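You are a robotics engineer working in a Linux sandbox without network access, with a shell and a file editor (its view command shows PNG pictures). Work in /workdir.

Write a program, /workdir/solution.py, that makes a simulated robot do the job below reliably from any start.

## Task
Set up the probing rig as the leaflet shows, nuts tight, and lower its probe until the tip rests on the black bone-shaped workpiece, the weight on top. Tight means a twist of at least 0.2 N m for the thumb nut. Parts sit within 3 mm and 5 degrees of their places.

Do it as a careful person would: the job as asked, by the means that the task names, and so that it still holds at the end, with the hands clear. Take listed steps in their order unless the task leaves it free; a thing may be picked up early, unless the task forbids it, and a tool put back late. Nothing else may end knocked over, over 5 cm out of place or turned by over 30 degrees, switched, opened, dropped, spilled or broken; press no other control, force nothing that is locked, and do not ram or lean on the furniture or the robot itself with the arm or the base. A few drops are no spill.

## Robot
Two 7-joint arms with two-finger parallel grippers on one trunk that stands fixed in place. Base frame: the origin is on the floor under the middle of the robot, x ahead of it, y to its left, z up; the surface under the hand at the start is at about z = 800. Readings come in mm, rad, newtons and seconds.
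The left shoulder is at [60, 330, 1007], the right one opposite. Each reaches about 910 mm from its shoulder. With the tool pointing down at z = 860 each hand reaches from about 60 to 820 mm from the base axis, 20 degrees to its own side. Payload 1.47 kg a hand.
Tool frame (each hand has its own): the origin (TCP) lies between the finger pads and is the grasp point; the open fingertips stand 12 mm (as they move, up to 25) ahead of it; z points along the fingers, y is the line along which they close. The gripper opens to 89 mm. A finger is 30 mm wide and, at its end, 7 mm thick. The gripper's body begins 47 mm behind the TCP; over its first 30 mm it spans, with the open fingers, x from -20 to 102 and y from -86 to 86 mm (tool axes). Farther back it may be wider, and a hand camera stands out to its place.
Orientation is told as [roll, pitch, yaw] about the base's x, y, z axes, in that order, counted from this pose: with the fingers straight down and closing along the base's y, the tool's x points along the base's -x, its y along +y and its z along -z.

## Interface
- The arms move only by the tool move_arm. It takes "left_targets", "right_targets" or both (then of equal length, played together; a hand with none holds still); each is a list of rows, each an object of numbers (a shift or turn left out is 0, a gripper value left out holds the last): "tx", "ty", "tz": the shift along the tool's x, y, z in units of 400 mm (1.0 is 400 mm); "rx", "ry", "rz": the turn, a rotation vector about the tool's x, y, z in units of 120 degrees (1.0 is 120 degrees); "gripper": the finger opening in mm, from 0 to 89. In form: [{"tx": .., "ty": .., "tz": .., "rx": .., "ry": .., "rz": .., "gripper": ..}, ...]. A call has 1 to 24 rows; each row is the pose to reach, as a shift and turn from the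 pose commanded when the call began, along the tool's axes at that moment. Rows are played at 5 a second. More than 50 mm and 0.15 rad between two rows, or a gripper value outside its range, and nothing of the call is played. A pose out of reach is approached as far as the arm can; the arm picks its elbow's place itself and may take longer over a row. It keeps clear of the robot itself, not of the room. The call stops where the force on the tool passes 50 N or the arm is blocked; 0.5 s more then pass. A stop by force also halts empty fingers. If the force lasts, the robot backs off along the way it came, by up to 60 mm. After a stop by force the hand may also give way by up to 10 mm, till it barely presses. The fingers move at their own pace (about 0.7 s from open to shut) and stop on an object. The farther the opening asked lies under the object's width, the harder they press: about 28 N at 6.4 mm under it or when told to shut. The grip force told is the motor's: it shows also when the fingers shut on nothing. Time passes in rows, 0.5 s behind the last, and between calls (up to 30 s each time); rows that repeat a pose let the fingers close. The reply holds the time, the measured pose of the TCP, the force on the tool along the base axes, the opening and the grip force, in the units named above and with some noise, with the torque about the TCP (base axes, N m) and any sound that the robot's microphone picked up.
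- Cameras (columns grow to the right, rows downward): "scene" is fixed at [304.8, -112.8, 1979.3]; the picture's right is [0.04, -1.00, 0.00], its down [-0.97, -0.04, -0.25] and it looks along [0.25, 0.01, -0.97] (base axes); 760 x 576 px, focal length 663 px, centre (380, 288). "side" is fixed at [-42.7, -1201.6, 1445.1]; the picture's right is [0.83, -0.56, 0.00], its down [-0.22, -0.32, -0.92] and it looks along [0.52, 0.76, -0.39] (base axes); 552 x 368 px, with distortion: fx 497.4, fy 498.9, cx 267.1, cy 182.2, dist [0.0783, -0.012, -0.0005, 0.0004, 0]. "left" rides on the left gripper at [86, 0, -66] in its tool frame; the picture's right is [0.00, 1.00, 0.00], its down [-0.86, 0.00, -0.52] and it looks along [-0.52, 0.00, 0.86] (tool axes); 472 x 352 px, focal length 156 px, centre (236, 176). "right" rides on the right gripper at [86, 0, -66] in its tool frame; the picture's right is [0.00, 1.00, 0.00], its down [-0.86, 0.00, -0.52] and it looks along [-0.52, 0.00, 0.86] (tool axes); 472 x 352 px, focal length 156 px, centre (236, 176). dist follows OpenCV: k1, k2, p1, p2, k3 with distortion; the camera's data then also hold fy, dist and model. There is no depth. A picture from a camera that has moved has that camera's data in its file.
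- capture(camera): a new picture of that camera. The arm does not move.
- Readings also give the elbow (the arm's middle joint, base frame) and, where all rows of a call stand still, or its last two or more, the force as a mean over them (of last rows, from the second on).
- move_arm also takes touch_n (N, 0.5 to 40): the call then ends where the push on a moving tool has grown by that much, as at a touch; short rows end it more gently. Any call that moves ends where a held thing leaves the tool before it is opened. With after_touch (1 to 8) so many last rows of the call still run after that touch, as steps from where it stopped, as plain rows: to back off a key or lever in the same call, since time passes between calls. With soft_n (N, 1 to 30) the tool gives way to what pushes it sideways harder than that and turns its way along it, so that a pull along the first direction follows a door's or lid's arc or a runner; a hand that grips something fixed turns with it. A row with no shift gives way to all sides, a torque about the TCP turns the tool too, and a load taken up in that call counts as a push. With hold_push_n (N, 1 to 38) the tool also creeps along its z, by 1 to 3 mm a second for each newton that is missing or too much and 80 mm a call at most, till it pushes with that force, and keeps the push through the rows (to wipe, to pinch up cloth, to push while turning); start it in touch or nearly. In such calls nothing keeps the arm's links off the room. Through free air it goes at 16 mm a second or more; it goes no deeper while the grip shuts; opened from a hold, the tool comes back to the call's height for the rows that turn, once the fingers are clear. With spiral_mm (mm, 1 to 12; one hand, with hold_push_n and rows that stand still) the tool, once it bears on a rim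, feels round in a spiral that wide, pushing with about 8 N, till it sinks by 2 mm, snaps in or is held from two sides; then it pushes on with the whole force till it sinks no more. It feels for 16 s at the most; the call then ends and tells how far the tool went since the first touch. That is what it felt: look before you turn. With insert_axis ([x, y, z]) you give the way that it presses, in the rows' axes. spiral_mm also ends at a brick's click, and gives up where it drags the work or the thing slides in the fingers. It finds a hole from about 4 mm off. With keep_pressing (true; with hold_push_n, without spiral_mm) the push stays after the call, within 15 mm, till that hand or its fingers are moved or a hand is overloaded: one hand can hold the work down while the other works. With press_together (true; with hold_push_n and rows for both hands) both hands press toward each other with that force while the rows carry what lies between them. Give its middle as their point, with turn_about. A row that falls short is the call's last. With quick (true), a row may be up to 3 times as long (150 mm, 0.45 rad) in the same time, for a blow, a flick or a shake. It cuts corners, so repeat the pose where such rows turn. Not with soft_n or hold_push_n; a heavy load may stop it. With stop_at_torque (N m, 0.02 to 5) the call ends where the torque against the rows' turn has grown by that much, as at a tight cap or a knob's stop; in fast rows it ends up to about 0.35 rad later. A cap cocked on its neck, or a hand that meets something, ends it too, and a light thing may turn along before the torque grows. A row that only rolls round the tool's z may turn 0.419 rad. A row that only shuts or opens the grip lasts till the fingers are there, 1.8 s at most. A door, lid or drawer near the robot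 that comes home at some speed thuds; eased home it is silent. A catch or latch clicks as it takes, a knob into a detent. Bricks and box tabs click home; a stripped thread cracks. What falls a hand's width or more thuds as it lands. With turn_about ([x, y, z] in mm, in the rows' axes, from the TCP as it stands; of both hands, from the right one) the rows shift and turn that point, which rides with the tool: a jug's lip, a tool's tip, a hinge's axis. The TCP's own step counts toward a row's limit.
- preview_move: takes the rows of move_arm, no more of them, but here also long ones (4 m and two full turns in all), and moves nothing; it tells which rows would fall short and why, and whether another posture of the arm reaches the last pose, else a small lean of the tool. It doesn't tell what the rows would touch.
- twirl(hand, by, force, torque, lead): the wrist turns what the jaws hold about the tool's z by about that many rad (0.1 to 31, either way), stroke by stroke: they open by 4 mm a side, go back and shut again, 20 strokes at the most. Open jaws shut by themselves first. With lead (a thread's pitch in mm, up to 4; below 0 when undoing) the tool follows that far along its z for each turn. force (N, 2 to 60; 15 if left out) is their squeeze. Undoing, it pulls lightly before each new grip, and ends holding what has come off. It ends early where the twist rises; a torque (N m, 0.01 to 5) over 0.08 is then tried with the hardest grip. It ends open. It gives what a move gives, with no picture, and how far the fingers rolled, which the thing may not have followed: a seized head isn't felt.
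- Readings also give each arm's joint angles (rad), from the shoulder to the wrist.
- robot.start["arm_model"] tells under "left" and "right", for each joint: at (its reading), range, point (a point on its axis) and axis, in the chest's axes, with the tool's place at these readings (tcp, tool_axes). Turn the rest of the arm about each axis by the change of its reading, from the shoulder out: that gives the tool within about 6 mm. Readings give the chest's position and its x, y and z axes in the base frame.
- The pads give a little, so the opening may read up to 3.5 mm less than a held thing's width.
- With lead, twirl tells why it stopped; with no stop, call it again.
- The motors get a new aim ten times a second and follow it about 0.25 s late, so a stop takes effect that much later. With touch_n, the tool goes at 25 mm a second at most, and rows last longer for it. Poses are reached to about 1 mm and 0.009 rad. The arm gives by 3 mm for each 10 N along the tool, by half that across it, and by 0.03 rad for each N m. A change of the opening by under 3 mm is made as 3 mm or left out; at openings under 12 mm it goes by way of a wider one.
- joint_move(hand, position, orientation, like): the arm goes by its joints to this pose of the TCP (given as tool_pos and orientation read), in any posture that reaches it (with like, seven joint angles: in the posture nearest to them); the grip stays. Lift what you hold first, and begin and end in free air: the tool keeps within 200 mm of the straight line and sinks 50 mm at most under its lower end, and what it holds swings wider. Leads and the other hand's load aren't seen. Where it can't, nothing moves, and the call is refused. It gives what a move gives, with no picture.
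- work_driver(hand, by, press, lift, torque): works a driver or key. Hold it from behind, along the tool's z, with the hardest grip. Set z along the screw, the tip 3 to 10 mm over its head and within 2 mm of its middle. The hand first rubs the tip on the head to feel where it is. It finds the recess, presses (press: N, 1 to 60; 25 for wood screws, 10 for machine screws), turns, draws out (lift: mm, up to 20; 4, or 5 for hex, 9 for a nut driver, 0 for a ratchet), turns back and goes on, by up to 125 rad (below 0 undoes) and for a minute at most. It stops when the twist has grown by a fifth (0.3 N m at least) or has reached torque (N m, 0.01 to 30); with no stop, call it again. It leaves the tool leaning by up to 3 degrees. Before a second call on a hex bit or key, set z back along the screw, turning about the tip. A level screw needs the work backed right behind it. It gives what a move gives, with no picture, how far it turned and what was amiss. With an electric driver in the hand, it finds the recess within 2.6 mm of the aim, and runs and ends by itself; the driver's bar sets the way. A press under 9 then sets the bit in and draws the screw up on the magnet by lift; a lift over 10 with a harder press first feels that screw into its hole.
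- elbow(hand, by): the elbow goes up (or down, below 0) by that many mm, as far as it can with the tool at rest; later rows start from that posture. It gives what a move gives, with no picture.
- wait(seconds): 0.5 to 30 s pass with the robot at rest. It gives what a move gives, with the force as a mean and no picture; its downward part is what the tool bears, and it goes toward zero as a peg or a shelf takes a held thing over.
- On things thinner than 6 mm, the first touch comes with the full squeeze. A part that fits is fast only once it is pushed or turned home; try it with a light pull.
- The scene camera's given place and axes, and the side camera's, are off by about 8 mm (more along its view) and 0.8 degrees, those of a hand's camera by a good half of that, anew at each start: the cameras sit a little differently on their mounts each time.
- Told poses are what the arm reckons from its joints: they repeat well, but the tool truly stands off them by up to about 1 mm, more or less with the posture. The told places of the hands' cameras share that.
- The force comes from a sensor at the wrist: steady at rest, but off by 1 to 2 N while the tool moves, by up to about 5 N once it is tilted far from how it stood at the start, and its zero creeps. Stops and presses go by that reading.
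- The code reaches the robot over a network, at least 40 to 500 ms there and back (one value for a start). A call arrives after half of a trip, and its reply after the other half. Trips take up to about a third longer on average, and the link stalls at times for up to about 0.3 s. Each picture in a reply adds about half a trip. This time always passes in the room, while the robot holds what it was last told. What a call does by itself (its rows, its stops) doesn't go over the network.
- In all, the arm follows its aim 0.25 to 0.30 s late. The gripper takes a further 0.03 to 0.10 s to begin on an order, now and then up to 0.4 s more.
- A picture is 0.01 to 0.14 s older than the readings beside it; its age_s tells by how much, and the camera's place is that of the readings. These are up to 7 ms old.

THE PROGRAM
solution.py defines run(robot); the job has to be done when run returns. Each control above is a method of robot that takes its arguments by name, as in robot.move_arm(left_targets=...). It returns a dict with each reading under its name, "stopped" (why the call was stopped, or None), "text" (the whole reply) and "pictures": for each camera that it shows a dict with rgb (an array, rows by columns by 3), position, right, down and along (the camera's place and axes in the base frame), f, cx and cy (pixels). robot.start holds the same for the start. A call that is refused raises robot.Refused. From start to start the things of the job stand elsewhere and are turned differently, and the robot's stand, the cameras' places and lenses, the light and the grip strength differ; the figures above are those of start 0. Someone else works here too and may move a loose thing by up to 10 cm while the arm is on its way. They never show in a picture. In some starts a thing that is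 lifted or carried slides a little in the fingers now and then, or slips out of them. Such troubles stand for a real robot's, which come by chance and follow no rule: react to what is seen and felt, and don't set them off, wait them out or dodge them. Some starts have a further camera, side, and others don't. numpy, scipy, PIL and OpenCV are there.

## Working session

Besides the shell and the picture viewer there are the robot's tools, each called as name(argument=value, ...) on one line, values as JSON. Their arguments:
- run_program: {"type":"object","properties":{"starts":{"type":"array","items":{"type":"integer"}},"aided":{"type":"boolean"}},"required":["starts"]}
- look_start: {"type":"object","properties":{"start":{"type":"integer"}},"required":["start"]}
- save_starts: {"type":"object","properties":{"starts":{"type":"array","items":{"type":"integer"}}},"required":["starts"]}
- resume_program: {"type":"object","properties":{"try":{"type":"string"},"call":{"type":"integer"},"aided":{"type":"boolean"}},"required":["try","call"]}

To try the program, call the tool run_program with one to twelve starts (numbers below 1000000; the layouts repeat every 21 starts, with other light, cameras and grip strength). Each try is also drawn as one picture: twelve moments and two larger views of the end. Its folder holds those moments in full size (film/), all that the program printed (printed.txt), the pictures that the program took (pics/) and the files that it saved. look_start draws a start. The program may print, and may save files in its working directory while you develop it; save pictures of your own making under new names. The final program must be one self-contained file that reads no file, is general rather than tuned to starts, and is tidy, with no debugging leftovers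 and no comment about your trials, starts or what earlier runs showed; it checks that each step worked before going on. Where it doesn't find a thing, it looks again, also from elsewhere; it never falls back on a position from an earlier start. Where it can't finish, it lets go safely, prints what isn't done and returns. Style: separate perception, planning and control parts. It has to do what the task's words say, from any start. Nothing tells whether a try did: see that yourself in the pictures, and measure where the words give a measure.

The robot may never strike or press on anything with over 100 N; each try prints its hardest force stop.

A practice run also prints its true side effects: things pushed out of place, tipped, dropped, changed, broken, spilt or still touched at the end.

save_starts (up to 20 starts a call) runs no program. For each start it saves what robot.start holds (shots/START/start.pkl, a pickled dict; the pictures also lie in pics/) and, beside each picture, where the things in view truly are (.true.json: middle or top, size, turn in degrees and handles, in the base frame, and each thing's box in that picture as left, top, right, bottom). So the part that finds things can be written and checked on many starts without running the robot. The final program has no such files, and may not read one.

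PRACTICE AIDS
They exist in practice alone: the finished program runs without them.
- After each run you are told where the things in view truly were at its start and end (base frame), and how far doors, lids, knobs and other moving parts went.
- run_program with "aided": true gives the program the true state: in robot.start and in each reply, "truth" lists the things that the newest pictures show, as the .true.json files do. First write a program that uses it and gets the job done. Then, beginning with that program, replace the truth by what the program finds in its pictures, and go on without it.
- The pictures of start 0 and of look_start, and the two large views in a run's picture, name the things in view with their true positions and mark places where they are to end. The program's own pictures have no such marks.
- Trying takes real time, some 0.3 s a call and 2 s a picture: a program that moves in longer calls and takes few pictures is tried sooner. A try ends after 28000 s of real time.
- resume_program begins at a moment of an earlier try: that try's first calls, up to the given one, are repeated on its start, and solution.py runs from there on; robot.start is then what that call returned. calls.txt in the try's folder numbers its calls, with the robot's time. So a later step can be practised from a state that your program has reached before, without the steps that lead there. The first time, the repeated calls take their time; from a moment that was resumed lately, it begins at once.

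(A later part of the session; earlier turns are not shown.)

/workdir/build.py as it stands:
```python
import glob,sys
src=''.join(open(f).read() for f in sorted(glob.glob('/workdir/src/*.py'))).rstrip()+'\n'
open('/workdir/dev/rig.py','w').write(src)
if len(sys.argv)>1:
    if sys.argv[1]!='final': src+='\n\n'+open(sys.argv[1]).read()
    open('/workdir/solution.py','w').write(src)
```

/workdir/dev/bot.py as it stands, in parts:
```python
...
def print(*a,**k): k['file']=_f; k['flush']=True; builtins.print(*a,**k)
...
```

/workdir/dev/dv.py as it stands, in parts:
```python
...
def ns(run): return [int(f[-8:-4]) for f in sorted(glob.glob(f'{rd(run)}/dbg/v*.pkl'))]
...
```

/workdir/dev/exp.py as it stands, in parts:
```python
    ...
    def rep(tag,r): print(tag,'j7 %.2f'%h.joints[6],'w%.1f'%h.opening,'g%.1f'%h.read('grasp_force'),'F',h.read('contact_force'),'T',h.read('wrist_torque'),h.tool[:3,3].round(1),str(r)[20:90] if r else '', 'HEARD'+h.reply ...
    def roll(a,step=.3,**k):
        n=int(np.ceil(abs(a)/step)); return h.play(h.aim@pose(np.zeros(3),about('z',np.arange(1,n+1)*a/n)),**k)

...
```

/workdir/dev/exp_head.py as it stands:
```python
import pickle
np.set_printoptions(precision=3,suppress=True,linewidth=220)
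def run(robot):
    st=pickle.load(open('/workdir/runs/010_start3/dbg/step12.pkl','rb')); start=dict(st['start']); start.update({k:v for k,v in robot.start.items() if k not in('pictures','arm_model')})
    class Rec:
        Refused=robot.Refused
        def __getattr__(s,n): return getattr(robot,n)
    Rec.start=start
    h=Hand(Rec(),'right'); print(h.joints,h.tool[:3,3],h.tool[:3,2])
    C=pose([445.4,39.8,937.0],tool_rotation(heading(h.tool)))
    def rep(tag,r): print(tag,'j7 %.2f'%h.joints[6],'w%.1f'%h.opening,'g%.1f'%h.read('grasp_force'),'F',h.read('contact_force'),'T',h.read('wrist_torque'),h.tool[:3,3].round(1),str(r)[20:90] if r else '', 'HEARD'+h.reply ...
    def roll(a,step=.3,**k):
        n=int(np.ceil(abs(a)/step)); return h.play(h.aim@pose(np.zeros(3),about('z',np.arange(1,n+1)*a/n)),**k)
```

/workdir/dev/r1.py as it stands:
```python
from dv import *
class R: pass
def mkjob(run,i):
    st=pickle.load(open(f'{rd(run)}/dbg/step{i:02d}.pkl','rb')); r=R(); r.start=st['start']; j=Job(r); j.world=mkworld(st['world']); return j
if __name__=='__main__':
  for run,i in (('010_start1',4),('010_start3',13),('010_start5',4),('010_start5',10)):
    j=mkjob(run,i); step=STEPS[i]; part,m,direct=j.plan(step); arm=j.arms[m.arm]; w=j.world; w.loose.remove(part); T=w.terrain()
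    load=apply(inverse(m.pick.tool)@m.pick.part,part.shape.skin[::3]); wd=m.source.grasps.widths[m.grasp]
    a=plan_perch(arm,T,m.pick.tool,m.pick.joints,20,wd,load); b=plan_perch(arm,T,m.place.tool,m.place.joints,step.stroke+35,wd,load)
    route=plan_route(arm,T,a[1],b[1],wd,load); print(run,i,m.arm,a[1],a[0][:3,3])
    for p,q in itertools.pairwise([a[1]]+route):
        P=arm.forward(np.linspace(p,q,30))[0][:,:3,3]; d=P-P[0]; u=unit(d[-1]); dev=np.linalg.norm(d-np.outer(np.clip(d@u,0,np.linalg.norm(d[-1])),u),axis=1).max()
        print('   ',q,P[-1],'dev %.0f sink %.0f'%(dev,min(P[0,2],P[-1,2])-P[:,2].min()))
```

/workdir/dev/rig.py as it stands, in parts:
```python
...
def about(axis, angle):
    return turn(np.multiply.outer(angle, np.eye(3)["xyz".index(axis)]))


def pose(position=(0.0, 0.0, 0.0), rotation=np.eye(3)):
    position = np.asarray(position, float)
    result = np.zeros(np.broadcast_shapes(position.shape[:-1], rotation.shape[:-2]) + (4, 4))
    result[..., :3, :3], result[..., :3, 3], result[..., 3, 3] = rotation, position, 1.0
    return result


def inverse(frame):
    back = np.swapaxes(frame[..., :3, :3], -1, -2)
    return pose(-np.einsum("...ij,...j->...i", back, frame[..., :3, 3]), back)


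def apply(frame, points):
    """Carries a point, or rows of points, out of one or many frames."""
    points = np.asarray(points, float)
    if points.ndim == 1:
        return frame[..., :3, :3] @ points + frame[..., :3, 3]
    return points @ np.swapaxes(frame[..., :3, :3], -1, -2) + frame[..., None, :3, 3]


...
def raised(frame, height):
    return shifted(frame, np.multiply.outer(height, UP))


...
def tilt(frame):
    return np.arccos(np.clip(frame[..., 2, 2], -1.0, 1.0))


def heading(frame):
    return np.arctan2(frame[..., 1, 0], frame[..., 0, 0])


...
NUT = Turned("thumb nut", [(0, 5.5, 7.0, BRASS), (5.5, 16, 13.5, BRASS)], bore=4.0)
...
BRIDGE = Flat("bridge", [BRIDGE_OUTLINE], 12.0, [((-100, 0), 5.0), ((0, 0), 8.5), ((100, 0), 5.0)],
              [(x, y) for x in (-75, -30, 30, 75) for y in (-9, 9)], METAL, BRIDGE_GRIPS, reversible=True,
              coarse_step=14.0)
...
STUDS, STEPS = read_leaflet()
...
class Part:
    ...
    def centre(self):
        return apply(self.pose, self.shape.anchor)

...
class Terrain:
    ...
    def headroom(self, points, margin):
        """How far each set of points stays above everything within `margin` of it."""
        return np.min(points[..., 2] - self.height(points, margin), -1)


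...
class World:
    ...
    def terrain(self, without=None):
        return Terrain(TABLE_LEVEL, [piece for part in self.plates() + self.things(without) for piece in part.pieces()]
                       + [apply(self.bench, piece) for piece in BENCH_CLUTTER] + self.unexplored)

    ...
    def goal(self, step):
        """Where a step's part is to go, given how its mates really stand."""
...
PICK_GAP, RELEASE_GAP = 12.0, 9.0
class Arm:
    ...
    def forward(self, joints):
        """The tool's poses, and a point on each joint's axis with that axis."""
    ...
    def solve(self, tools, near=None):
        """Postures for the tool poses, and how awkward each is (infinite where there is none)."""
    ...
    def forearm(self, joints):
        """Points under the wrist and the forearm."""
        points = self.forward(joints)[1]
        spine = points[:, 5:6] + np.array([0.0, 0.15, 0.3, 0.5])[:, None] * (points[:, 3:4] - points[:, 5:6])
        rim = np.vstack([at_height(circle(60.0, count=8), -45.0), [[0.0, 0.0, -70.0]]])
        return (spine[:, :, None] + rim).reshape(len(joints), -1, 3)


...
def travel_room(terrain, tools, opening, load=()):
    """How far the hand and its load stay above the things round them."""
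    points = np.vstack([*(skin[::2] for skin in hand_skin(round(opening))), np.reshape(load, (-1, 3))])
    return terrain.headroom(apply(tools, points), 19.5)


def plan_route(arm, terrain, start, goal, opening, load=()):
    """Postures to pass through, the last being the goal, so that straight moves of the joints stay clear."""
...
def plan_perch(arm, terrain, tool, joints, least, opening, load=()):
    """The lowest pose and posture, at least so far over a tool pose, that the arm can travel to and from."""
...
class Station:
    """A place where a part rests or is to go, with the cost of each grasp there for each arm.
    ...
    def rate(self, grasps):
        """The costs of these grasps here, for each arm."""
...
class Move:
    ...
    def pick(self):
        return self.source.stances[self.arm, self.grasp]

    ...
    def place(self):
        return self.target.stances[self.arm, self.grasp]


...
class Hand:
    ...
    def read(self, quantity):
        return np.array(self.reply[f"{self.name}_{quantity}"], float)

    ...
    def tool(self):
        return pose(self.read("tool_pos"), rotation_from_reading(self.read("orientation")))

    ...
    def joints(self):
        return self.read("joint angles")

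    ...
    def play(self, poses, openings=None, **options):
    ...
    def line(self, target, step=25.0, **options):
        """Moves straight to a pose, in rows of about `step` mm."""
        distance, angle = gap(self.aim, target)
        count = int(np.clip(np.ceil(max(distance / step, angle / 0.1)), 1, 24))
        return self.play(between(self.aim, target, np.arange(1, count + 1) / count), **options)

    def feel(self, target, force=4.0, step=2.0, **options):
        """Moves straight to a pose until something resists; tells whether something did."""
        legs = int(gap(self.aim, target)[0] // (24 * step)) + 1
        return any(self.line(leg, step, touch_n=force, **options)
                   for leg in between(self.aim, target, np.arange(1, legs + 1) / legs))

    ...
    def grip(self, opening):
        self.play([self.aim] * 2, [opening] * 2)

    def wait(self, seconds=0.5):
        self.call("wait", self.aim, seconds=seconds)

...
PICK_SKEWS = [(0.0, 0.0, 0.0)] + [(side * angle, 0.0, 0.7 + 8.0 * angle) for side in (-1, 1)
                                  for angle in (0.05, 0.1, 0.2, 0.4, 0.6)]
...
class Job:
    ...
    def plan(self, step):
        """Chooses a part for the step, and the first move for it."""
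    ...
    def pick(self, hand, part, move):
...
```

resume_program(try="010_start3", call=468, aided=true)

```text
start 3: the program ran to its end; ended at 1133 s after 112 calls; force stops 0; side effects: none; picture: runs/013_start3/film.png
truly, at the start (base frame, mm): probing base middle [549.0, 13.0, 858.0], turned 7.0 degrees; locating dowel middle [707.0, 318.0, 827.0], turned -42.0 degrees; locating dowel middle [674.0, 318.0, 827.0], turned -72.0 degrees; locating dowel middle [563.0, 365.0, 827.0], turned -73.0 degrees; locating dowel middle [645.0, 379.0, 827.0], turned 11.0 degrees; locating dowel middle [576.0, 317.0, 827.0], turned -88.0 degrees; bone-shaped workpiece middle [642.0, 465.0, 818.0], turned -168.0 degrees; bowed workpiece middle [631.0, 216.0, 819.0], turned 67.0 degrees; round workpiece middle [713.0, 368.0, 819.0], turned -92.0 degrees; datum ball middle [717.0, 193.0, 834.0], turned 51.0 degrees; bridge column middle [545.0, -219.0, 842.0], turned 25.0 degrees; bridge column middle [714.0, -131.0, 836.0], turned -25.0 degrees; probe bridge middle [685.0, -285.0, 822.0], turned -90.0 degrees; guide bush middle [625.0, -374.0, 818.0], turned -93.0 degrees; plunger probe middle [609.0, -216.0, 879.0], turned -90.0 degrees; probe weight middle [498.0, -410.0, 812.0], turned 114.0 degrees
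truly, at the end (base frame, mm): probing base middle [549.0, 13.0, 858.0], turned 7.0 degrees; locating dowel middle [587.0, -28.0, 827.0], turned -61.0 degrees; locating dowel middle [524.0, -43.0, 827.0], turned -123.0 degrees; locating dowel middle [465.0, -51.0, 827.0], turned -118.0 degrees; bone-shaped workpiece middle [541.0, 52.0, 831.0], turned 7.0 degrees; bowed workpiece middle [494.0, -40.0, 831.0], turned 7.0 degrees; round workpiece middle [587.0, -29.0, 831.0], turned -122.0 degrees; datum ball middle [652.0, -20.0, 835.0], turned -24.0 degrees; bridge column middle [544.0, -219.0, 842.0], turned 25.0 degrees; bridge column middle [445.0, 39.0, 854.0], turned 5.0 degrees; probe bridge middle [544.0, 53.0, 895.0], turned -173.0 degrees; guide bush middle [625.0, -374.0, 819.0], turned -93.0 degrees; plunger probe middle [609.0, -216.0, 879.0], turned -90.0 degrees; probe weight middle [498.0, -410.0, 812.0], turned 114.0 degrees; thumb nut middle [445.0, 40.0, 910.0], turned -97.0 degrees; thumb nut middle [611.0, -275.0, 814.0], turned -47.0 degrees
[ 0.696  0.248  0.072  1.815 -0.007  1.093  2.63 ] [445.1  39.4 937.3] [-0.017 -0.002 -1.   ]
z929 g21.6 w26.7 [0.04 0.04 0.05 0.06 0.06 0.05 0.04 0.05]
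z929 g22.2 w26.7 [0.02 0.03 0.11 0.14 0.2  0.14 0.15 0.15]
z929 g22.3 w26.7 [0.18 0.11 0.19 0.16 0.22 0.18 0.17 0.16]
z933 g21.1 w26.7 [0.17 0.12 0.17 0.12 0.06 0.15 0.15 0.12]
z940 g16.3 w0.0 [0.12 0.12 0.17 0.01 0.   0.01 0.03 0.01]
fast False 0.20 turned 0.48 j7 -1.44 w26.7 g21.8 F [0.4 1.4 0.7] T [0.   0.17 0.  ] [444.4  40.  927.9] ght hand): the torque grew by the amount asked; the commanded pose is  
fast False 0.25 turned 3.89 j7 1.92 w26.7 g22.0 F [-0.1 -1.4  0.5] T [-0.13 -0.01  0.1 ] [445.9  37.3 928.4]  
fast False 0.30 turned 3.90 j7 2.00 w26.7 g20.8 F [-1.7 -0.4  0.8] T [-0.08  0.08  0.12] [445.2  38.5 928.3]  
fast True 0.20 turned 0.50 j7 -1.40 w26.7 g21.8 F [0.3 0.8 0.7] T [-0.08  0.19 -0.01] [446.   38.3 928.5] ght hand): the torque grew by the amount asked; the commanded pose is  
fast True 0.25 turned 3.90 j7 1.92 w26.7 g21.6 F [-0.8 -1.6  0.5] T [-0.05  0.16  0.11] [445.2  38.1 928.5]  
fast True 0.30 turned 3.89 j7 1.99 w26.7 g21.6 F [-1.4 -0.7  0.7] T [-0.07  0.09  0.19] [444.8  39.1 928.4]  
twirl {'by': 3.0, 'force': 60.0, 'torque': 0.5} j7 1.02 w40.3 g0.0 F [0.7 0.2 1. ] T [-0.03  0.09  0.01] [443.7  39.  928.9]  
    ['fingers rolled: 3.002', 'strokes: 2']
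twirl {'by': 3.0, 'force': 5.0, 'torque': 0.5} j7 1.00 w40.3 g0.2 F [1.  0.4 1.2] T [-0.05  0.14  0.  ] [443.2  38.9 929.9]  
    ['fingers rolled: 3.002', 'strokes: 2']
undo g22.1 w26.7 [-0.06 -0.05 -0.04 -0.04 -0.04 -0.04 -0.04 -0.05]
```

```bash
cd /workdir && python3 - <<'EOF'
s=open('dev/exp_head.py').read()
open('dev/exp.py','w').write(s+'''
    def reset(z,j=-2.,w=38):
        h.aim=h.tool; h.line(pose([445.3,39.4,max(z,h.tool[2,3]+3)],h.aim[:3,:3])); h.grip(w); h.line(pose([445.3,39.4,z],h.aim[:3,:3])); roll(-h.joints[6]+j)
    def mean(tag,n=6,a=.25,**k):
        v=[]
        for i in range(n):
            r=h.play(list(h.aim@pose(np.zeros(3),about('z',np.minimum(np.arange(1,7),4)*a/4))),**k); v.append((h.read('wrist_torque')[2],h.read('contact_force')[2],h.tool[2,3]))
            if 'heard' in h.reply['text'] or r: print(h.reply['text'].split('heard')[-1][:30],r)
        v=np.array(v).T; print(tag,'g%.1f w%.1f'%(h.read('grasp_force'),h.opening),v[0].round(2),v[1].round(0),v[2].round(1)[[0,-1]])
    h.line(C)
    reset(948.,w=18.); h.feel(raised(h.aim,-10),5.); rep('touch',None)
    mean('p20',8,.4,hold_push_n=20.)
    reset(946.,w=18.); h.feel(raised(h.aim,-10),5.)
    mean('p20',8,.4,hold_push_n=20.)
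    reset(946.,w=18.); h.feel(raised(h.aim,-10),5.)
    mean('p30',8,.3,hold_push_n=30.)
    reset(946.,w=18.); h.feel(raised(h.aim,-10),5.)
    mean('p38',8,.3,hold_push_n=38.)
    reset(946.,2.); reset(930.,2.); h.grip(0); mean('undo',12,-.04)
    h.grip(38)
''')
EOF
python3 build.py dev/exp.py
```

```text
(no output)
```

resume_program(try="010_start3", call=468, aided=true)

```text
start 3: the program ran to its end; ended at 1063 s after 75 calls; force stops 0; side effects: none; picture: runs/014_start3/film.png
truly, at the start (base frame, mm): probing base middle [549.0, 13.0, 858.0], turned 7.0 degrees; locating dowel middle [707.0, 318.0, 827.0], turned -42.0 degrees; locating dowel middle [674.0, 318.0, 827.0], turned -72.0 degrees; locating dowel middle [563.0, 365.0, 827.0], turned -73.0 degrees; locating dowel middle [645.0, 379.0, 827.0], turned 11.0 degrees; locating dowel middle [576.0, 317.0, 827.0], turned -88.0 degrees; bone-shaped workpiece middle [642.0, 465.0, 818.0], turned -168.0 degrees; bowed workpiece middle [631.0, 216.0, 819.0], turned 67.0 degrees; round workpiece middle [713.0, 368.0, 819.0], turned -92.0 degrees; datum ball middle [717.0, 193.0, 834.0], turned 51.0 degrees; bridge column middle [545.0, -219.0, 842.0], turned 25.0 degrees; bridge column middle [714.0, -131.0, 836.0], turned -25.0 degrees; probe bridge middle [685.0, -285.0, 822.0], turned -90.0 degrees; guide bush middle [625.0, -374.0, 818.0], turned -93.0 degrees; plunger probe middle [609.0, -216.0, 879.0], turned -90.0 degrees; probe weight middle [498.0, -410.0, 812.0], turned 114.0 degrees
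truly, at the end (base frame, mm): probing base middle [549.0, 13.0, 858.0], turned 7.0 degrees; locating dowel middle [587.0, -28.0, 827.0], turned -61.0 degrees; locating dowel middle [524.0, -43.0, 827.0], turned -123.0 degrees; locating dowel middle [465.0, -50.0, 827.0], turned -118.0 degrees; locating dowel middle [505.0, 47.0, 827.0], turned -4.0 degrees; locating dowel middle [584.0, 57.0, 827.0], turned 121.0 degrees; bone-shaped workpiece middle [541.0, 52.0, 831.0], turned 7.0 degrees; bowed workpiece middle [494.0, -40.0, 831.0], turned 7.0 degrees; round workpiece middle [587.0, -29.0, 831.0], turned -122.0 degrees; datum ball middle [652.0, -20.0, 835.0], turned -24.0 degrees; bridge column middle [544.0, -219.0, 842.0], turned 25.0 degrees; bridge column middle [445.0, 40.0, 854.0], turned 5.0 degrees; probe bridge middle [544.0, 53.0, 896.0], turned -173.0 degrees; guide bush middle [625.0, -374.0, 819.0], turned -93.0 degrees; plunger probe middle [609.0, -216.0, 879.0], turned -90.0 degrees; probe weight middle [498.0, -410.0, 812.0], turned 114.0 degrees
[ 0.696  0.248  0.072  1.815 -0.007  1.093  2.63 ] [445.1  39.4 937.3] [-0.017 -0.002 -1.   ]
touch j7 -1.91 w18.2 g0.0 F [0.9 0.3 1.7] T [-0.03  0.11  0.01] [445.8  39.9 943.7]  
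p20 g3.5 w18.5 [0.04 0.07 0.06 0.07 0.05 0.03 0.05 0.04] [20. 22. 20. 19. 19. 20. 20. 20.] [943.8 943. ]
p20 g2.9 w19.5 [0.04 0.06 0.05 0.08 0.06 0.06 0.01 0.04] [20. 20. 20. 20. 19. 19. 20. 18.] [943.6 942.8]
t: 989.4
left_tool_pos: [300.0 stopped in row 4 (right hand): the held thing left the tool; the commanded pose is now the measured one
p30 g7.0 w21.4 [0.02 0.08 0.1  0.14 0.02 0.1  0.03 0.17] [32. 30. 29. 32.  2. 29. 29. 30.] [943.1 939.3]
t: 1015.4
left_tool_pos: [300. stopped in row 5 (right hand): the held thing left the tool; the commanded pose is now the measured one
p38 g8.5 w25.1 [0.26 0.39 0.14 0.01 0.02 0.14 0.28 0.37] [38. 37. 37.  3. 38. 38. 39. 38.] [943.2 927.6]
undo g21.8 w27.1 [-0.03 -0.04 -0.03 -0.03 -0.04 -0.03 -0.02 -0.03 -0.01 -0.02 -0.03 -0.03] [3. 2. 2. 2. 2. 2. 2. 2. 2. 2. 2. 2.] [930.3 930.3]
```

```bash
cd /workdir && python3 - <<'EOF'
s=open('dev/exp_head.py').read()
s+='''
    def reset(z,j=-2.,w=38):
        h.aim=h.tool; h.line(pose([445.3,39.4,948.],h.aim[:3,:3])); h.grip(w); roll(-h.joints[6]+j,.4); h.line(pose([445.3,39.4,z],h.aim[:3,:3]))
    def mean(tag,n=6,a=.25,**k):
        v=[]
        for i in range(n):
            r=h.play(list(h.aim@pose(np.zeros(3),about('z',np.arange(1,3)*a/2))),**k); v.append((h.read('wrist_torque')[2],h.read('contact_force')[2],h.tool[2,3],h.joints[6]))
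            if 'heard' in h.reply['text'] or r: print(h.reply['text'].split('heard')[-1][:30],r)
        v=np.array(v).T; print(tag,'g%.1f w%.1f'%(h.read('grasp_force'),h.opening),v[0].round(2),v[1].round(0)[[0,-1]],v[2].round(1)[[0,-1]],v[3][[0,-1]].round(2))
    def undo():
        reset(930.,0.); h.grip(0); mean('  undo',12,-.012); mean('  redo',6,.05)
    h.line(C)
'''
open('dev/exp_head2.py','w').write(s)
open('dev/exp.py','w').write(s+'''
    for k in range(2): reset(930.); h.grip(0); roll(4.); h.grip(38)
    undo(); h.grip(38)
    for w in (0.,8.,14.):
        reset(948.,w=w); h.feel(raised(h.aim,-10),5.); rep('touch',None); z=h.aim
        for d in (6.,11.):
            h.line(raised(h.aim,z[2,3]-d-h.aim[2,3]),3.); mean('w%.0f d%.0f'%(w,d),8,.15)
        undo(); h.grip(38)
''')
EOF
python3 build.py dev/exp.py
```

```text
(no output)
```

resume_program(try="010_start3", call=468)

```text
start 3: the program ran to its end; ended at 1167 s after 180 calls; force stops 0; side effects: none; picture: runs/015_start3/film.png
truly, at the start (base frame, mm): probing base middle [549.0, 13.0, 858.0], turned 7.0 degrees; locating dowel middle [707.0, 318.0, 827.0], turned -42.0 degrees; locating dowel middle [674.0, 318.0, 827.0], turned -72.0 degrees; locating dowel middle [563.0, 365.0, 827.0], turned -73.0 degrees; locating dowel middle [645.0, 379.0, 827.0], turned 11.0 degrees; locating dowel middle [576.0, 317.0, 827.0], turned -88.0 degrees; bone-shaped workpiece middle [642.0, 465.0, 818.0], turned -168.0 degrees; bowed workpiece middle [631.0, 216.0, 819.0], turned 67.0 degrees; round workpiece middle [713.0, 368.0, 819.0], turned -92.0 degrees; datum ball middle [717.0, 193.0, 834.0], turned 51.0 degrees; bridge column middle [545.0, -219.0, 842.0],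 turned 25.0 degrees; bridge column middle [714.0, -131.0, 836.0], turned -25.0 degrees; probe bridge middle [685.0, -285.0, 822.0], turned -90.0 degrees; guide bush middle [625.0, -374.0, 818.0], turned -93.0 degrees; plunger probe middle [609.0, -216.0, 879.0], turned -90.0 degrees; probe weight middle [498.0, -410.0, 812.0], turned 114.0 degrees
truly, at the end (base frame, mm): probing base middle [549.0, 13.0, 858.0], turned 7.0 degrees; locating dowel middle [587.0, -28.0, 827.0], turned -61.0 degrees; locating dowel middle [524.0, -43.0, 827.0], turned -123.0 degrees; locating dowel middle [465.0, -51.0, 827.0], turned -118.0 degrees; bone-shaped workpiece middle [541.0, 52.0, 831.0], turned 7.0 degrees; bowed workpiece middle [494.0, -40.0, 831.0], turned 7.0 degrees; round workpiece middle [587.0, -29.0, 831.0], turned -122.0 degrees; datum ball middle [652.0, -20.0, 835.0], turned -24.0 degrees; bridge column middle [544.0, -219.0, 842.0], turned 25.0 degrees; bridge column middle [445.0, 40.0, 854.0], turned 5.0 degrees; probe bridge middle [544.0, 52.0, 896.0], turned -173.0 degrees; guide bush middle [625.0, -374.0, 819.0], turned -93.0 degrees; plunger probe middle [609.0, -216.0, 879.0], turned -90.0 degrees; probe weight middle [498.0, -410.0, 812.0], turned 114.0 degrees; thumb nut middle [445.0, 40.0, 910.0], turned -143.0 degrees; thumb nut middle [611.0, -275.0, 814.0], turned -47.0 degrees
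[ 0.696  0.248  0.072  1.815 -0.007  1.093  2.63 ] [445.1  39.4 937.3] [-0.017 -0.002 -1.   ]
  undo g21.7 w26.7 [-0.06 -0.08 -0.02 -0.09 -0.07 -0.06 -0.06 -0.04 -0.05 -0.05 -0.04 -0.04] [1. 1.] [929.7 929.8] [ 0.04 -0.1 ]
  redo g21.7 w26.7 [0.06 0.09 0.1  0.2  0.21 0.15] [1. 1.] [929.8 929.7] [-0.06  0.2 ]
touch j7 -1.95 w0.0 g16.4 F [ 0.7 -0.8  5.4] T [-0.03  0.15  0.01] [445.7  39.5 941.9]  
w0 d6 g16.4 w0.0 [0.09 0.12 0.11 0.09 0.11 0.09 0.07 0.11] [17. 15.] [942.  942.1] [-1.81 -0.78]
w0 d11 g16.6 w0.0 [0.25 0.14 0.21 0.27 0.26 0.26 0.31 0.32] [31. 31.] [941.8 942.1] [-0.63  0.39]
  undo g22.3 w26.7 [-0.05 -0.05 -0.04 -0.03 -0.05 -0.06 -0.05 -0.04 -0.07 -0.05 -0.05 -0.05] [1. 1.] [930.  929.9] [-0.01 -0.14]
  redo g21.8 w26.7 [0.07 0.08 0.19 0.16 0.12 0.19] [1. 0.] [929.9 929.9] [-0.1   0.14]
touch j7 -1.96 w8.2 g0.1 F [0.6 0.5 1.6] T [-0.1   0.09  0.01] [446.1  39.3 942.6]  
w8 d6 g0.0 w7.3 [0.05 0.05 0.12 0.06 0.04 0.08 0.06 0.1 ] [10. 12.] [942.9 942.8] [-1.82 -0.79]
w8 d11 g2.1 w8.2 [0.25 0.19 0.11 0.12 0.12 0.13 0.2  0.19] [29. 24.] [942.8 942.8] [-0.65  0.39]
  undo g21.9 w26.7 [-0.06 -0.06 -0.07 -0.06 -0.05 -0.07 -0.05 -0.06 -0.05 -0.05 -0.04 -0.03] [1. 1.] [929.5 929.5] [-0.01 -0.14]
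  redo g22.0 w26.7 [0.07 0.09 0.11 0.2  0.21 0.22] [1. 1.] [929.5 929.1] [-0.09  0.14]
touch j7 -1.95 w13.9 g0.2 F [0.6 0.3 1.4] T [-0.07  0.09  0.01] [445.3  39.7 943. ]  
w14 d6 g0.7 w14.5 [0.01 0.06 0.06 0.06 0.11 0.1  0.11 0.11] [10. 12.] [942.9 942.8] [-1.81 -0.79]
t: 1127.8
left_tool_pos: [299. stopped in row 2 (right hand): the held thing left the tool; the commanded pose is now the measured one
w14 d11 g0.1 w13.9 [0.03 0.01 0.01 0.   0.   0.   0.01 0.  ] [4. 1.] [942.8 942.7] [-0.65  0.37]
  undo g21.7 w26.7 [-0.05 -0.07 -0.04 -0.04 -0.06 -0.06 -0.04 -0.05 -0.04 -0.06 -0.05 -0.04] [1. 1.] [930.1 930.1] [ 0.   -0.13]
  redo g22.1 w26.7 [0.07 0.1  0.13 0.19 0.18 0.17] [1. 2.] [930.1 930.2] [-0.09  0.15]
```

```bash
cd /workdir && python3 - <<'EOF'
s=open('dev/exp_head2.py').read()
open('dev/exp.py','w').write(s+'''
    def yaw(tag):
        r=robot.capture(camera='right'); print(tag,[(t['name'],t['centre'],t['yaw']) for t in r.get('truth',[]) if 'nut' in t['name']])
    for k in range(2): reset(930.); h.grip(0); roll(4.); h.grip(38)
    yaw('slip')
    reset(948.,w=0); h.feel(raised(h.aim,-10),5.); z=h.aim
    h.line(raised(h.aim,z[2,3]-13-h.aim[2,3]),3.); mean('w0 d13',10,.1); yaw('pressed')
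    reset(960.,h.joints[6],w=0); yaw('released'); h.wait(20.); yaw('later')
    reset(1000.,h.joints[6],w=40)
''')
EOF
python3 build.py dev/exp.py
```

```text
(no output)
```

resume_program(try="010_start3", call=468, aided=true)

```text
start 3: the program crashed; ended at 1002 s after 42 calls; force stops 0; side effects: none; picture: runs/016_start3/film.png
truly, at the start (base frame, mm): probing base middle [549.0, 13.0, 858.0], turned 7.0 degrees; locating dowel middle [707.0, 318.0, 827.0], turned -42.0 degrees; locating dowel middle [674.0, 318.0, 827.0], turned -72.0 degrees; locating dowel middle [563.0, 365.0, 827.0], turned -73.0 degrees; locating dowel middle [645.0, 379.0, 827.0], turned 11.0 degrees; locating dowel middle [576.0, 317.0, 827.0], turned -88.0 degrees; bone-shaped workpiece middle [642.0, 465.0, 818.0], turned -168.0 degrees; bowed workpiece middle [631.0, 216.0, 819.0], turned 67.0 degrees; round workpiece middle [713.0, 368.0, 819.0], turned -92.0 degrees; datum ball middle [717.0, 193.0, 834.0], turned 51.0 degrees; bridge column middle [545.0, -219.0, 842.0], turned 25.0 degrees; bridge column middle [714.0, -131.0, 836.0], turned -25.0 degrees; probe bridge middle [685.0, -285.0, 822.0], turned -90.0 degrees; guide bush middle [625.0, -374.0, 818.0], turned -93.0 degrees; plunger probe middle [609.0, -216.0, 879.0], turned -90.0 degrees; probe weight middle [498.0, -410.0, 812.0], turned 114.0 degrees
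truly, at the end (base frame, mm): probing base middle [549.0, 13.0, 858.0], turned 7.0 degrees; locating dowel middle [587.0, -28.0, 827.0], turned -61.0 degrees; locating dowel middle [524.0, -43.0, 827.0], turned -123.0 degrees; locating dowel middle [465.0, -51.0, 827.0], turned -118.0 degrees; locating dowel middle [505.0, 47.0, 827.0], turned -4.0 degrees; locating dowel middle [584.0, 57.0, 827.0], turned 121.0 degrees; bone-shaped workpiece middle [541.0, 52.0, 831.0], turned 7.0 degrees; bowed workpiece middle [494.0, -40.0, 831.0], turned 7.0 degrees; round workpiece middle [587.0, -29.0, 831.0], turned -122.0 degrees; datum ball middle [652.0, -20.0, 835.0], turned -24.0 degrees; bridge column middle [544.0, -219.0, 842.0], turned 25.0 degrees; bridge column middle [445.0, 40.0, 854.0], turned 5.0 degrees; probe bridge middle [544.0, 52.0, 896.0], turned -173.0 degrees; guide bush middle [625.0, -374.0, 819.0], turned -93.0 degrees; plunger probe middle [609.0, -216.0, 879.0], turned -90.0 degrees; probe weight middle [498.0, -410.0, 812.0], turned 114.0 degrees
[ 0.696  0.248  0.072  1.815 -0.007  1.093  2.63 ] [445.1  39.4 937.3] [-0.017 -0.002 -1.   ]
slip []
w0 d13 g18.1 w0.0 [0.12 0.13 0.18 0.18 0.16 0.16 0.12 0.1  0.14 0.18] [22. 20.] [942.1 942.1] [-1.84 -0.95]
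pressed []
released []
later []
Traceback (most recent call last):
  File "solution.py", line 1844, in run
    reset(1000.,h.joints[6],w=40)
    ~~~~~^^^^^^^^^^^^^^^^^^^^^^^^
  File "solution.py", line 1826, in reset
    h.aim=h.tool; h.line(pose([445.3,39.4,948.],h.aim[:3,:3])); h.grip(w); roll(-h.joints[6]+j,.4); h.line(pose([445.3,39.4,z],h.aim[:3,:3]))
                                                                           ~~~~^^^^^^^^^^^^^^^^^^^
  File "solution.py", line 1823, in roll
    n=int(np.ceil(abs(a)/step)); return h.play(h.aim@pose(np.zeros(3),about('z',np.arange(1,n+1)*a/n)),**k)
                                        ~~~~~~^^^^^^^^^^^^^^^^^^^^^^^^^^^^^^^^^^^^^^^^^^^^^^^^^^^^^^^^^^^^^
  File "solution.py", line 1542, in play
    return self.call("move_arm", poses[-1], **{f"{self.name}_targets": rows}, **options)
                                 ~~~~~^^^^
IndexError: index -1 is out of bounds for axis 0 with size 0
```

```bash
cd /workdir && python3 - <<'EOF'
s=open('dev/exp_head2.py').read().replace("n=int(np.ceil(abs(a)/step))","n=max(1,int(np.ceil(abs(a)/step)))")
open('dev/exp_head2.py','w').write(s)
open('dev/exp.py','w').write(s+'''
    def yaw(tag):
        reset(930.,.15)
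        for c in ('side','left','right','scene'):
            try: r=robot.capture(camera=c)
            except robot.Refused: pass
        print(tag,len(r['truth']),[(t['centre'],t['yaw']) for t in r.get('truth',[]) if 'nut' in t['name']][:1])
    yaw('start')
    for k in range(2): reset(930.); h.grip(0); roll(4.); h.grip(38)
    yaw('slip')
    for p in (20.,30.,38.,38.):
        reset(948.,w=0); h.feel(raised(h.aim,-10),5.); h.play([h.aim]*10,hold_push_n=p); rep('push',None)
        mean('p%.0f'%p,8,.15,hold_push_n=p); yaw('pressed')
    h.wait(30.); yaw('later')
    h.grip(0); mean('undo',6,-.05); h.grip(38); yaw('undone .3')
''')
EOF
python3 build.py dev/exp.py
```

```text
(no output)
```

resume_program(try="010_start3", call=468, aided=true)

```text
start 3: the program ran to its end; ended at 1131 s after 144 calls; force stops 0; side effects: none; picture: runs/017_start3/film.png
truly, at the start (base frame, mm): probing base middle [549.0, 13.0, 858.0], turned 7.0 degrees; locating dowel middle [707.0, 318.0, 827.0], turned -42.0 degrees; locating dowel middle [674.0, 318.0, 827.0], turned -72.0 degrees; locating dowel middle [563.0, 365.0, 827.0], turned -73.0 degrees; locating dowel middle [645.0, 379.0, 827.0], turned 11.0 degrees; locating dowel middle [576.0, 317.0, 827.0], turned -88.0 degrees; bone-shaped workpiece middle [642.0, 465.0, 818.0], turned -168.0 degrees; bowed workpiece middle [631.0, 216.0, 819.0], turned 67.0 degrees; round workpiece middle [713.0, 368.0, 819.0], turned -92.0 degrees; datum ball middle [717.0, 193.0, 834.0], turned 51.0 degrees; bridge column middle [545.0, -219.0, 842.0], turned 25.0 degrees; bridge column middle [714.0, -131.0, 836.0], turned -25.0 degrees; probe bridge middle [685.0, -285.0, 822.0], turned -90.0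 degrees; guide bush middle [625.0, -374.0, 818.0], turned -93.0 degrees; plunger probe middle [609.0, -216.0, 879.0], turned -90.0 degrees; probe weight middle [498.0, -410.0, 812.0], turned 114.0 degrees
truly, at the end (base frame, mm): probing base middle [549.0, 13.0, 858.0], turned 7.0 degrees; locating dowel middle [587.0, -28.0, 827.0], turned -61.0 degrees; locating dowel middle [524.0, -43.0, 827.0], turned -123.0 degrees; locating dowel middle [465.0, -51.0, 827.0], turned -118.0 degrees; bone-shaped workpiece middle [541.0, 52.0, 831.0], turned 7.0 degrees; bowed workpiece middle [494.0, -40.0, 831.0], turned 7.0 degrees; round workpiece middle [587.0, -29.0, 831.0], turned -122.0 degrees; datum ball middle [652.0, -20.0, 835.0], turned -24.0 degrees; bridge column middle [544.0, -219.0, 842.0], turned 25.0 degrees; bridge column middle [445.0, 40.0, 854.0], turned 5.0 degrees; probe bridge middle [544.0, 53.0, 896.0], turned -173.0 degrees; guide bush middle [625.0, -374.0, 819.0], turned -93.0 degrees; plunger probe middle [609.0, -216.0, 879.0], turned -90.0 degrees; probe weight middle [498.0, -410.0, 812.0], turned 114.0 degrees; thumb nut middle [445.0, 40.0, 910.0], turned -126.0 degrees; thumb nut middle [611.0, -275.0, 814.0], turned -47.0 degrees
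[ 0.696  0.248  0.072  1.815 -0.007  1.093  2.63 ] [445.1  39.4 937.3] [-0.017 -0.002 -1.   ]
start 16 [([445.0, 40.0, 911.0], 110.0)]
slip 16 [([445.0, 40.0, 910.0], -143.0)]
push j7 -1.96 w0.0 g16.3 F [-5.5 -5.3 20.2] T [-0.16  0.4   0.08] [445.9  40.  941.9]  
p20 g18.0 w0.0 [0.17 0.15 0.16 0.15 0.1  0.13 0.11 0.15] [20. 19.] [942.1 942.1] [-1.82 -0.78]
pressed 16 [([445.0, 40.0, 910.0], -143.0)]
push j7 -1.95 w0.0 g16.4 F [-8.3 -8.4 28.5] T [-0.26  0.55 -0.01] [446.   40.3 941.9]  
p30 g18.1 w0.0 [0.17 0.23 0.2  0.19 0.21 0.22 0.21 0.2 ] [30. 30.] [941.9 942. ] [-1.81 -0.77]
pressed 16 [([445.0, 40.0, 910.0], -143.0)]
push j7 -1.95 w0.0 g16.0 F [-12.3 -13.8  37.9] T [-0.37  0.58  0.07] [445.7  39.8 942. ]  
p38 g17.8 w0.0 [0.23 0.35 0.3  0.29 0.27 0.26 0.25 0.24] [37. 37.] [942.  941.7] [-1.82 -0.78]
pressed 16 [([445.0, 40.0, 910.0], -143.0)]
push j7 -1.96 w0.0 g16.0 F [-11.6 -12.8  37.2] T [-0.43  0.58  0.08] [445.7  39.8 941.9]  
p38 g17.9 w0.0 [0.31 0.26 0.26 0.25 0.23 0.22 0.2  0.27] [38. 38.] [942.  942.1] [-1.82 -0.78]
pressed 16 [([445.0, 40.0, 910.0], -143.0)]
later 16 [([445.0, 40.0, 910.0], -143.0)]
undo g22.4 w26.7 [-0.06 -0.06 -0.06 -0.03 -0.05 -0.04] [1. 1.] [929.6 929.7] [ 0.1  -0.14]
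undone .3 16 [([445.0, 40.0, 910.0], -126.0)]
```

```bash
cd /workdir
python3 - <<'EOF'
s=open('dev/exp_head2.py').read()
open('dev/exp.py','w').write(s+'''
    for k in range(2): reset(930.); h.grip(0); roll(4.); h.grip(38)
    reset(930.,0.); h.grip(0); roll(-.5); h.grip(38)
    p=38.
    reset(948.,w=0); h.feel(raised(h.aim,-10),5.); h.play([h.aim]*10,hold_push_n=p); rep('push',None)
    mean('p%.0f'%p,16,.05,hold_push_n=p); mean('back',8,-.04,hold_push_n=p)
    for t in (.25,.3,.35):
        reset(948.,w=0); h.feel(raised(h.aim,-10),5.); j=h.joints[6]
        h.play([h.aim]*10,hold_push_n=p)
        try: r=roll(3.,.15,hold_push_n=p,stop_at_torque=t); rep('hold %.2f turned %.2f'%(t,h.joints[6]-j),r)
        except Setback as e: print(e)
    for t in (.3,.35):
        reset(948.,w=0); h.feel(raised(h.aim,-10),5.); j=h.joints[6]; h.aim=h.tool; h.line(raised(h.aim,-13.),2.); rep('pos',None)
        r=roll(3.,.15,stop_at_torque=t); rep('pos %.2f turned %.2f'%(t,h.joints[6]-j),r)
    reset(948.,w=0)
''')
EOF
python3 build.py dev/exp.py
```

```text
(no output)
```

resume_program(try="010_start3", call=468)

```text
start 3: the program ran to its end; ended at 1084 s after 91 calls; force stops 0; side effects: rig nut0 is still touched; picture: runs/018_start3/film.png
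truly, at the start (base frame, mm): probing base middle [549.0, 13.0, 858.0], turned 7.0 degrees; locating dowel middle [707.0, 318.0, 827.0], turned -42.0 degrees; locating dowel middle [674.0, 318.0, 827.0], turned -72.0 degrees; locating dowel middle [563.0, 365.0, 827.0], turned -73.0 degrees; locating dowel middle [645.0, 379.0, 827.0], turned 11.0 degrees; locating dowel middle [576.0, 317.0, 827.0], turned -88.0 degrees; bone-shaped workpiece middle [642.0, 465.0, 818.0], turned -168.0 degrees; bowed workpiece middle [631.0, 216.0, 819.0], turned 67.0 degrees; round workpiece middle [713.0, 368.0, 819.0], turned -92.0 degrees; datum ball middle [717.0, 193.0, 834.0], turned 51.0 degrees; bridge column middle [545.0, -219.0, 842.0], turned 25.0 degrees; bridge column middle [714.0, -131.0, 836.0], turned -25.0 degrees; probe bridge middle [685.0, -285.0, 822.0], turned -90.0 degrees; guide bush middle [625.0, -374.0, 818.0], turned -93.0 degrees; plunger probe middle [609.0, -216.0, 879.0], turned -90.0 degrees; probe weight middle [498.0, -410.0, 812.0], turned 114.0 degrees
truly, at the end (base frame, mm): probing base middle [549.0, 13.0, 858.0], turned 7.0 degrees; locating dowel middle [587.0, -28.0, 827.0], turned -61.0 degrees; locating dowel middle [524.0, -43.0, 827.0], turned -123.0 degrees; locating dowel middle [465.0, -50.0, 827.0], turned -118.0 degrees; bone-shaped workpiece middle [541.0, 52.0, 831.0], turned 7.0 degrees; bowed workpiece middle [494.0, -40.0, 831.0], turned 7.0 degrees; round workpiece middle [587.0, -29.0, 831.0], turned -122.0 degrees; datum ball middle [652.0, -20.0, 835.0], turned -24.0 degrees; bridge column middle [544.0, -219.0, 842.0], turned 25.0 degrees; bridge column middle [445.0, 40.0, 854.0], turned 5.0 degrees; probe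 bridge middle [544.0, 53.0, 895.0], turned -173.0 degrees; guide bush middle [625.0, -374.0, 819.0], turned -93.0 degrees; plunger probe middle [609.0, -216.0, 879.0], turned -90.0 degrees; probe weight middle [498.0, -410.0, 812.0], turned 114.0 degrees; thumb nut middle [445.0, 40.0, 910.0], turned -94.0 degrees; thumb nut middle [611.0, -275.0, 814.0], turned -47.0 degrees
[ 0.696  0.248  0.072  1.815 -0.007  1.093  2.63 ] [445.1  39.4 937.3] [-0.017 -0.002 -1.   ]
push j7 -1.96 w0.0 g15.7 F [-11.8 -13.7  37.9] T [-0.3   0.58 -0.03] [444.8  39.8 942.1]  
p38 g16.6 w0.0 [0.05 0.06 0.06 0.06 0.06 0.06 0.07 0.05 0.11 0.11 0.22 0.26 0.23 0.24 0.32 0.24] [38. 38.] [942.1 942.1] [-1.92 -1.2 ]
back g16.7 w0.0 [-0.09 -0.07 -0.04 -0.04 -0.03 -0.04  0.03 -0.03] [38. 38.] [942.1 941.9] [-1.22 -1.49]
hold 0.25 turned 1.40 j7 -0.59 w0.0 g16.9 F [0.8 0.5 1.1] T [-0.07  0.12  0.  ] [456.3  41.7 942.4] ight hand): the torque grew by the amount asked; the commanded pose is 
hold 0.30 turned 2.70 j7 0.73 w0.0 g17.2 F [0.5 0.2 1.1] T [-0.02  0.04  0.  ] [461.5  31.6 942.7] ight hand): the torque grew by the amount asked; the commanded pose is 
hold 0.35 turned 2.93 j7 0.98 w0.0 g16.0 F [  5.2 -21.2  37.6] T [-0.61  0.49  0.36] [460.1  30.2 943. ]  
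pos j7 -1.99 w0.0 g16.7 F [-5.4 -7.2 22.1] T [-0.24  0.46  0.  ] [442.3  45.6 942.4]  
pos 0.30 turned 2.94 j7 0.95 w0.0 g16.9 F [  5.2 -11.1  20.5] T [-0.41  0.21  0.19] [449.8  40.5 942.8]  
pos j7 -1.98 w0.0 g16.7 F [-5.9 -4.8 21.9] T [-0.18  0.57  0.02] [446.1  37.4 942.7]  
pos 0.35 turned 2.94 j7 0.96 w0.0 g17.5 F [  3.  -12.3  20.6] T [-0.38  0.33  0.21] [453.6  31.3 942.9]
```

```bash
cd /workdir
python3 lg.py 010_start3 398 411 j | cut -c1-130; cd dev; cat > r2.py <<'EOF'
from r1 import *
run,i='010_start3',10
j=mkjob(run,i); step=STEPS[i]; part,m,direct=j.plan(step); arm=j.arms[m.arm]; w=j.world; w.loose.remove(part); T=w.terrain()
load=apply(inverse(m.pick.tool)@m.pick.part,part.shape.skin[::3]); wd=m.source.grasps.widths[m.grasp]
a=plan_perch(arm,T,m.pick.tool,m.pick.joints,20,wd,load); b=plan_perch(arm,T,m.place.tool,m.place.joints,step.stroke+35,wd,load)
print(a[1],a[0][:3,3],b[1],b[0][:3,3],plan_route(arm,T,a[1],b[1],wd,load))
for q in (a[1],b[1]):
    t=arm.forward(q[None])[0]; print(travel_room(T,t,wd,load),T.headroom(arm.forearm(q[None]),19.5), [arm.solve(raised(t,h),q)[1] for h in (0,50,100)])
j=mkjob('010_start5',11); w=j.world; print([(p.shape.name,p.centre.round(0),round(np.degrees(tilt(p.pose))),round(np.degrees(heading(p.pose)))) for p in w.loose], w.base[:3,3])
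part=[p for p in w.loose if p.shape is BRIDGE][0]; T=w.terrain(part)
g=Station(BRIDGE,w.goal(STEPS[11]),j.arms,T,34,RELEASE_GAP); s=Station(BRIDGE,part.pose,j.arms,T,40,PICK_GAP,PICK_SKEWS); n=np.arange(len(g.floor))
print(np.isfinite(g.rate(n)).sum(1),np.isfinite(s.rate(n)).sum(1),len(n),np.isfinite(s.floor).sum())
EOF
python3 r2.py; python3 dv.py 010_start5 f $(python3 -c "
from dv import *
print(*ns('010_start5')[23:27])")
```

```text
##### runs/010_start3
398 fit follow_base base p sup 0.90 seen 1136 moved [-0.2 -0.1 -0] [0 0 -0] TRUTH [-0 -0.3] yaw 7.44/7.0
398 fit fit_mounted column sup 0.75 seen 281 moved [0.2 -0.1 -0.7] [-5 10 -0] TRUTH [-0.1 -0.6 -0.7] tilt 0.6/0
398 === STEP 10 column
398 PLAN column [545 -219 842] tilt 0 sup 0.64 R cost 1.5 grasp 0.62 lean 15>15 direct
399 r m 2 at [444.1 38.6 956.6] err [0.3 -0.2 -0.4] [-4 1 1] F [0.5 0.6 0.5] w33.3 
400 r joint at [444.4 39.1 1007.2] err [0.2 0.4 0.3] [1 -1 2] F [0 0.4 0.7] w33.3 
401 r joint at [541.2 -220.3 947.2] err [0.4 -0.2 0.2] [2 0 5] F [0.6 -0.1 0.6] w33.3 
403 fit gone probe sup 0.28 seen 308 moved [0.2 -0.1 -0.1] [1 -1 0] TRUTH [0.5 -1.2 0.4] tilt 0.1/1
403 fit follow_part column sup 0.56 seen 141 moved [-0.1 0.4 -0] [-0 0 0] TRUTH [-0.3 0.3 -0] tilt 0.0/0
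404 r m 8 t8.0 at [540.9 -220.1 911.1] err [0.2 -0.4 -0.9] [-0 2 4] F [0.4 0.5 0.7] w33.3 
406 fit follow_part column sup 0.61 seen 319 moved [-0 -0.2 -0.1] [0 0 0] TRUTH [-0.3 0.2 -0.1] tilt 0.0/0
407 r m 1 t8.0 at [541.1 -220 911.5] err [0.4 -0.1 -0.5] [0 -0 4] F [0.2 0.5 0.8] w33.3 
408 r m 12 t4.0 at [540.9 -220.3 889.6] err [0.2 -0.4 -0.1] [-0 2 5] F [0.4 0.8 0.6] w33.3 
409 r m 2 at [541.1 -220.4 890] err [0.4 -0.5 0.3] [0 -0 0] F [0.3 0.6 0.4] w21.4 
410 r m 4 t20.0 at [540.7 -220.5 909.2] err [0 -0.6 -0.5] [0 -0 0] F [0.2 0.5 0.2] w21.4 
410 SETBACK there is no clear way for the arm
411 r m 2 at [540.9 -220.5 909.2] err [0.2 -0.6 -0.5] [0 -0 0] F [0.2 0.4 0.8] w33.3 
[ 0.22 -0.01 -0.    2.31  0.02  0.57 -0.05] [ 540.8  -220.08  909.7 ] [ 0.58  0.63 -0.    1.04  0.06  1.21 -0.22] [ 640.     62.42 1034.7 ] None
[20.] [258.42] [array([0.01]), array([0.01]), array([0.01])]
[35.] [327.64] [array([0.07]), array([1.4]), array([inf])]
[('probe', array([ 590., -271.,  827.]), 89, 52), ('bridge', array([ 641., -280.,  822.]), 0, 81), ('weight', array([ 440., -373.,  811.]), 9, -18), ('guide bush', array([ 445., -297.,  813.]), 0, -7), ('thumb nut', array([ 535., -134.,  814.]), 0, -8), ('thumb nut', array([ 529., -194.,  814.]), 0, -8)] [535.73  73.54 818.  ]
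[612 612] [0 0] 612 308
```

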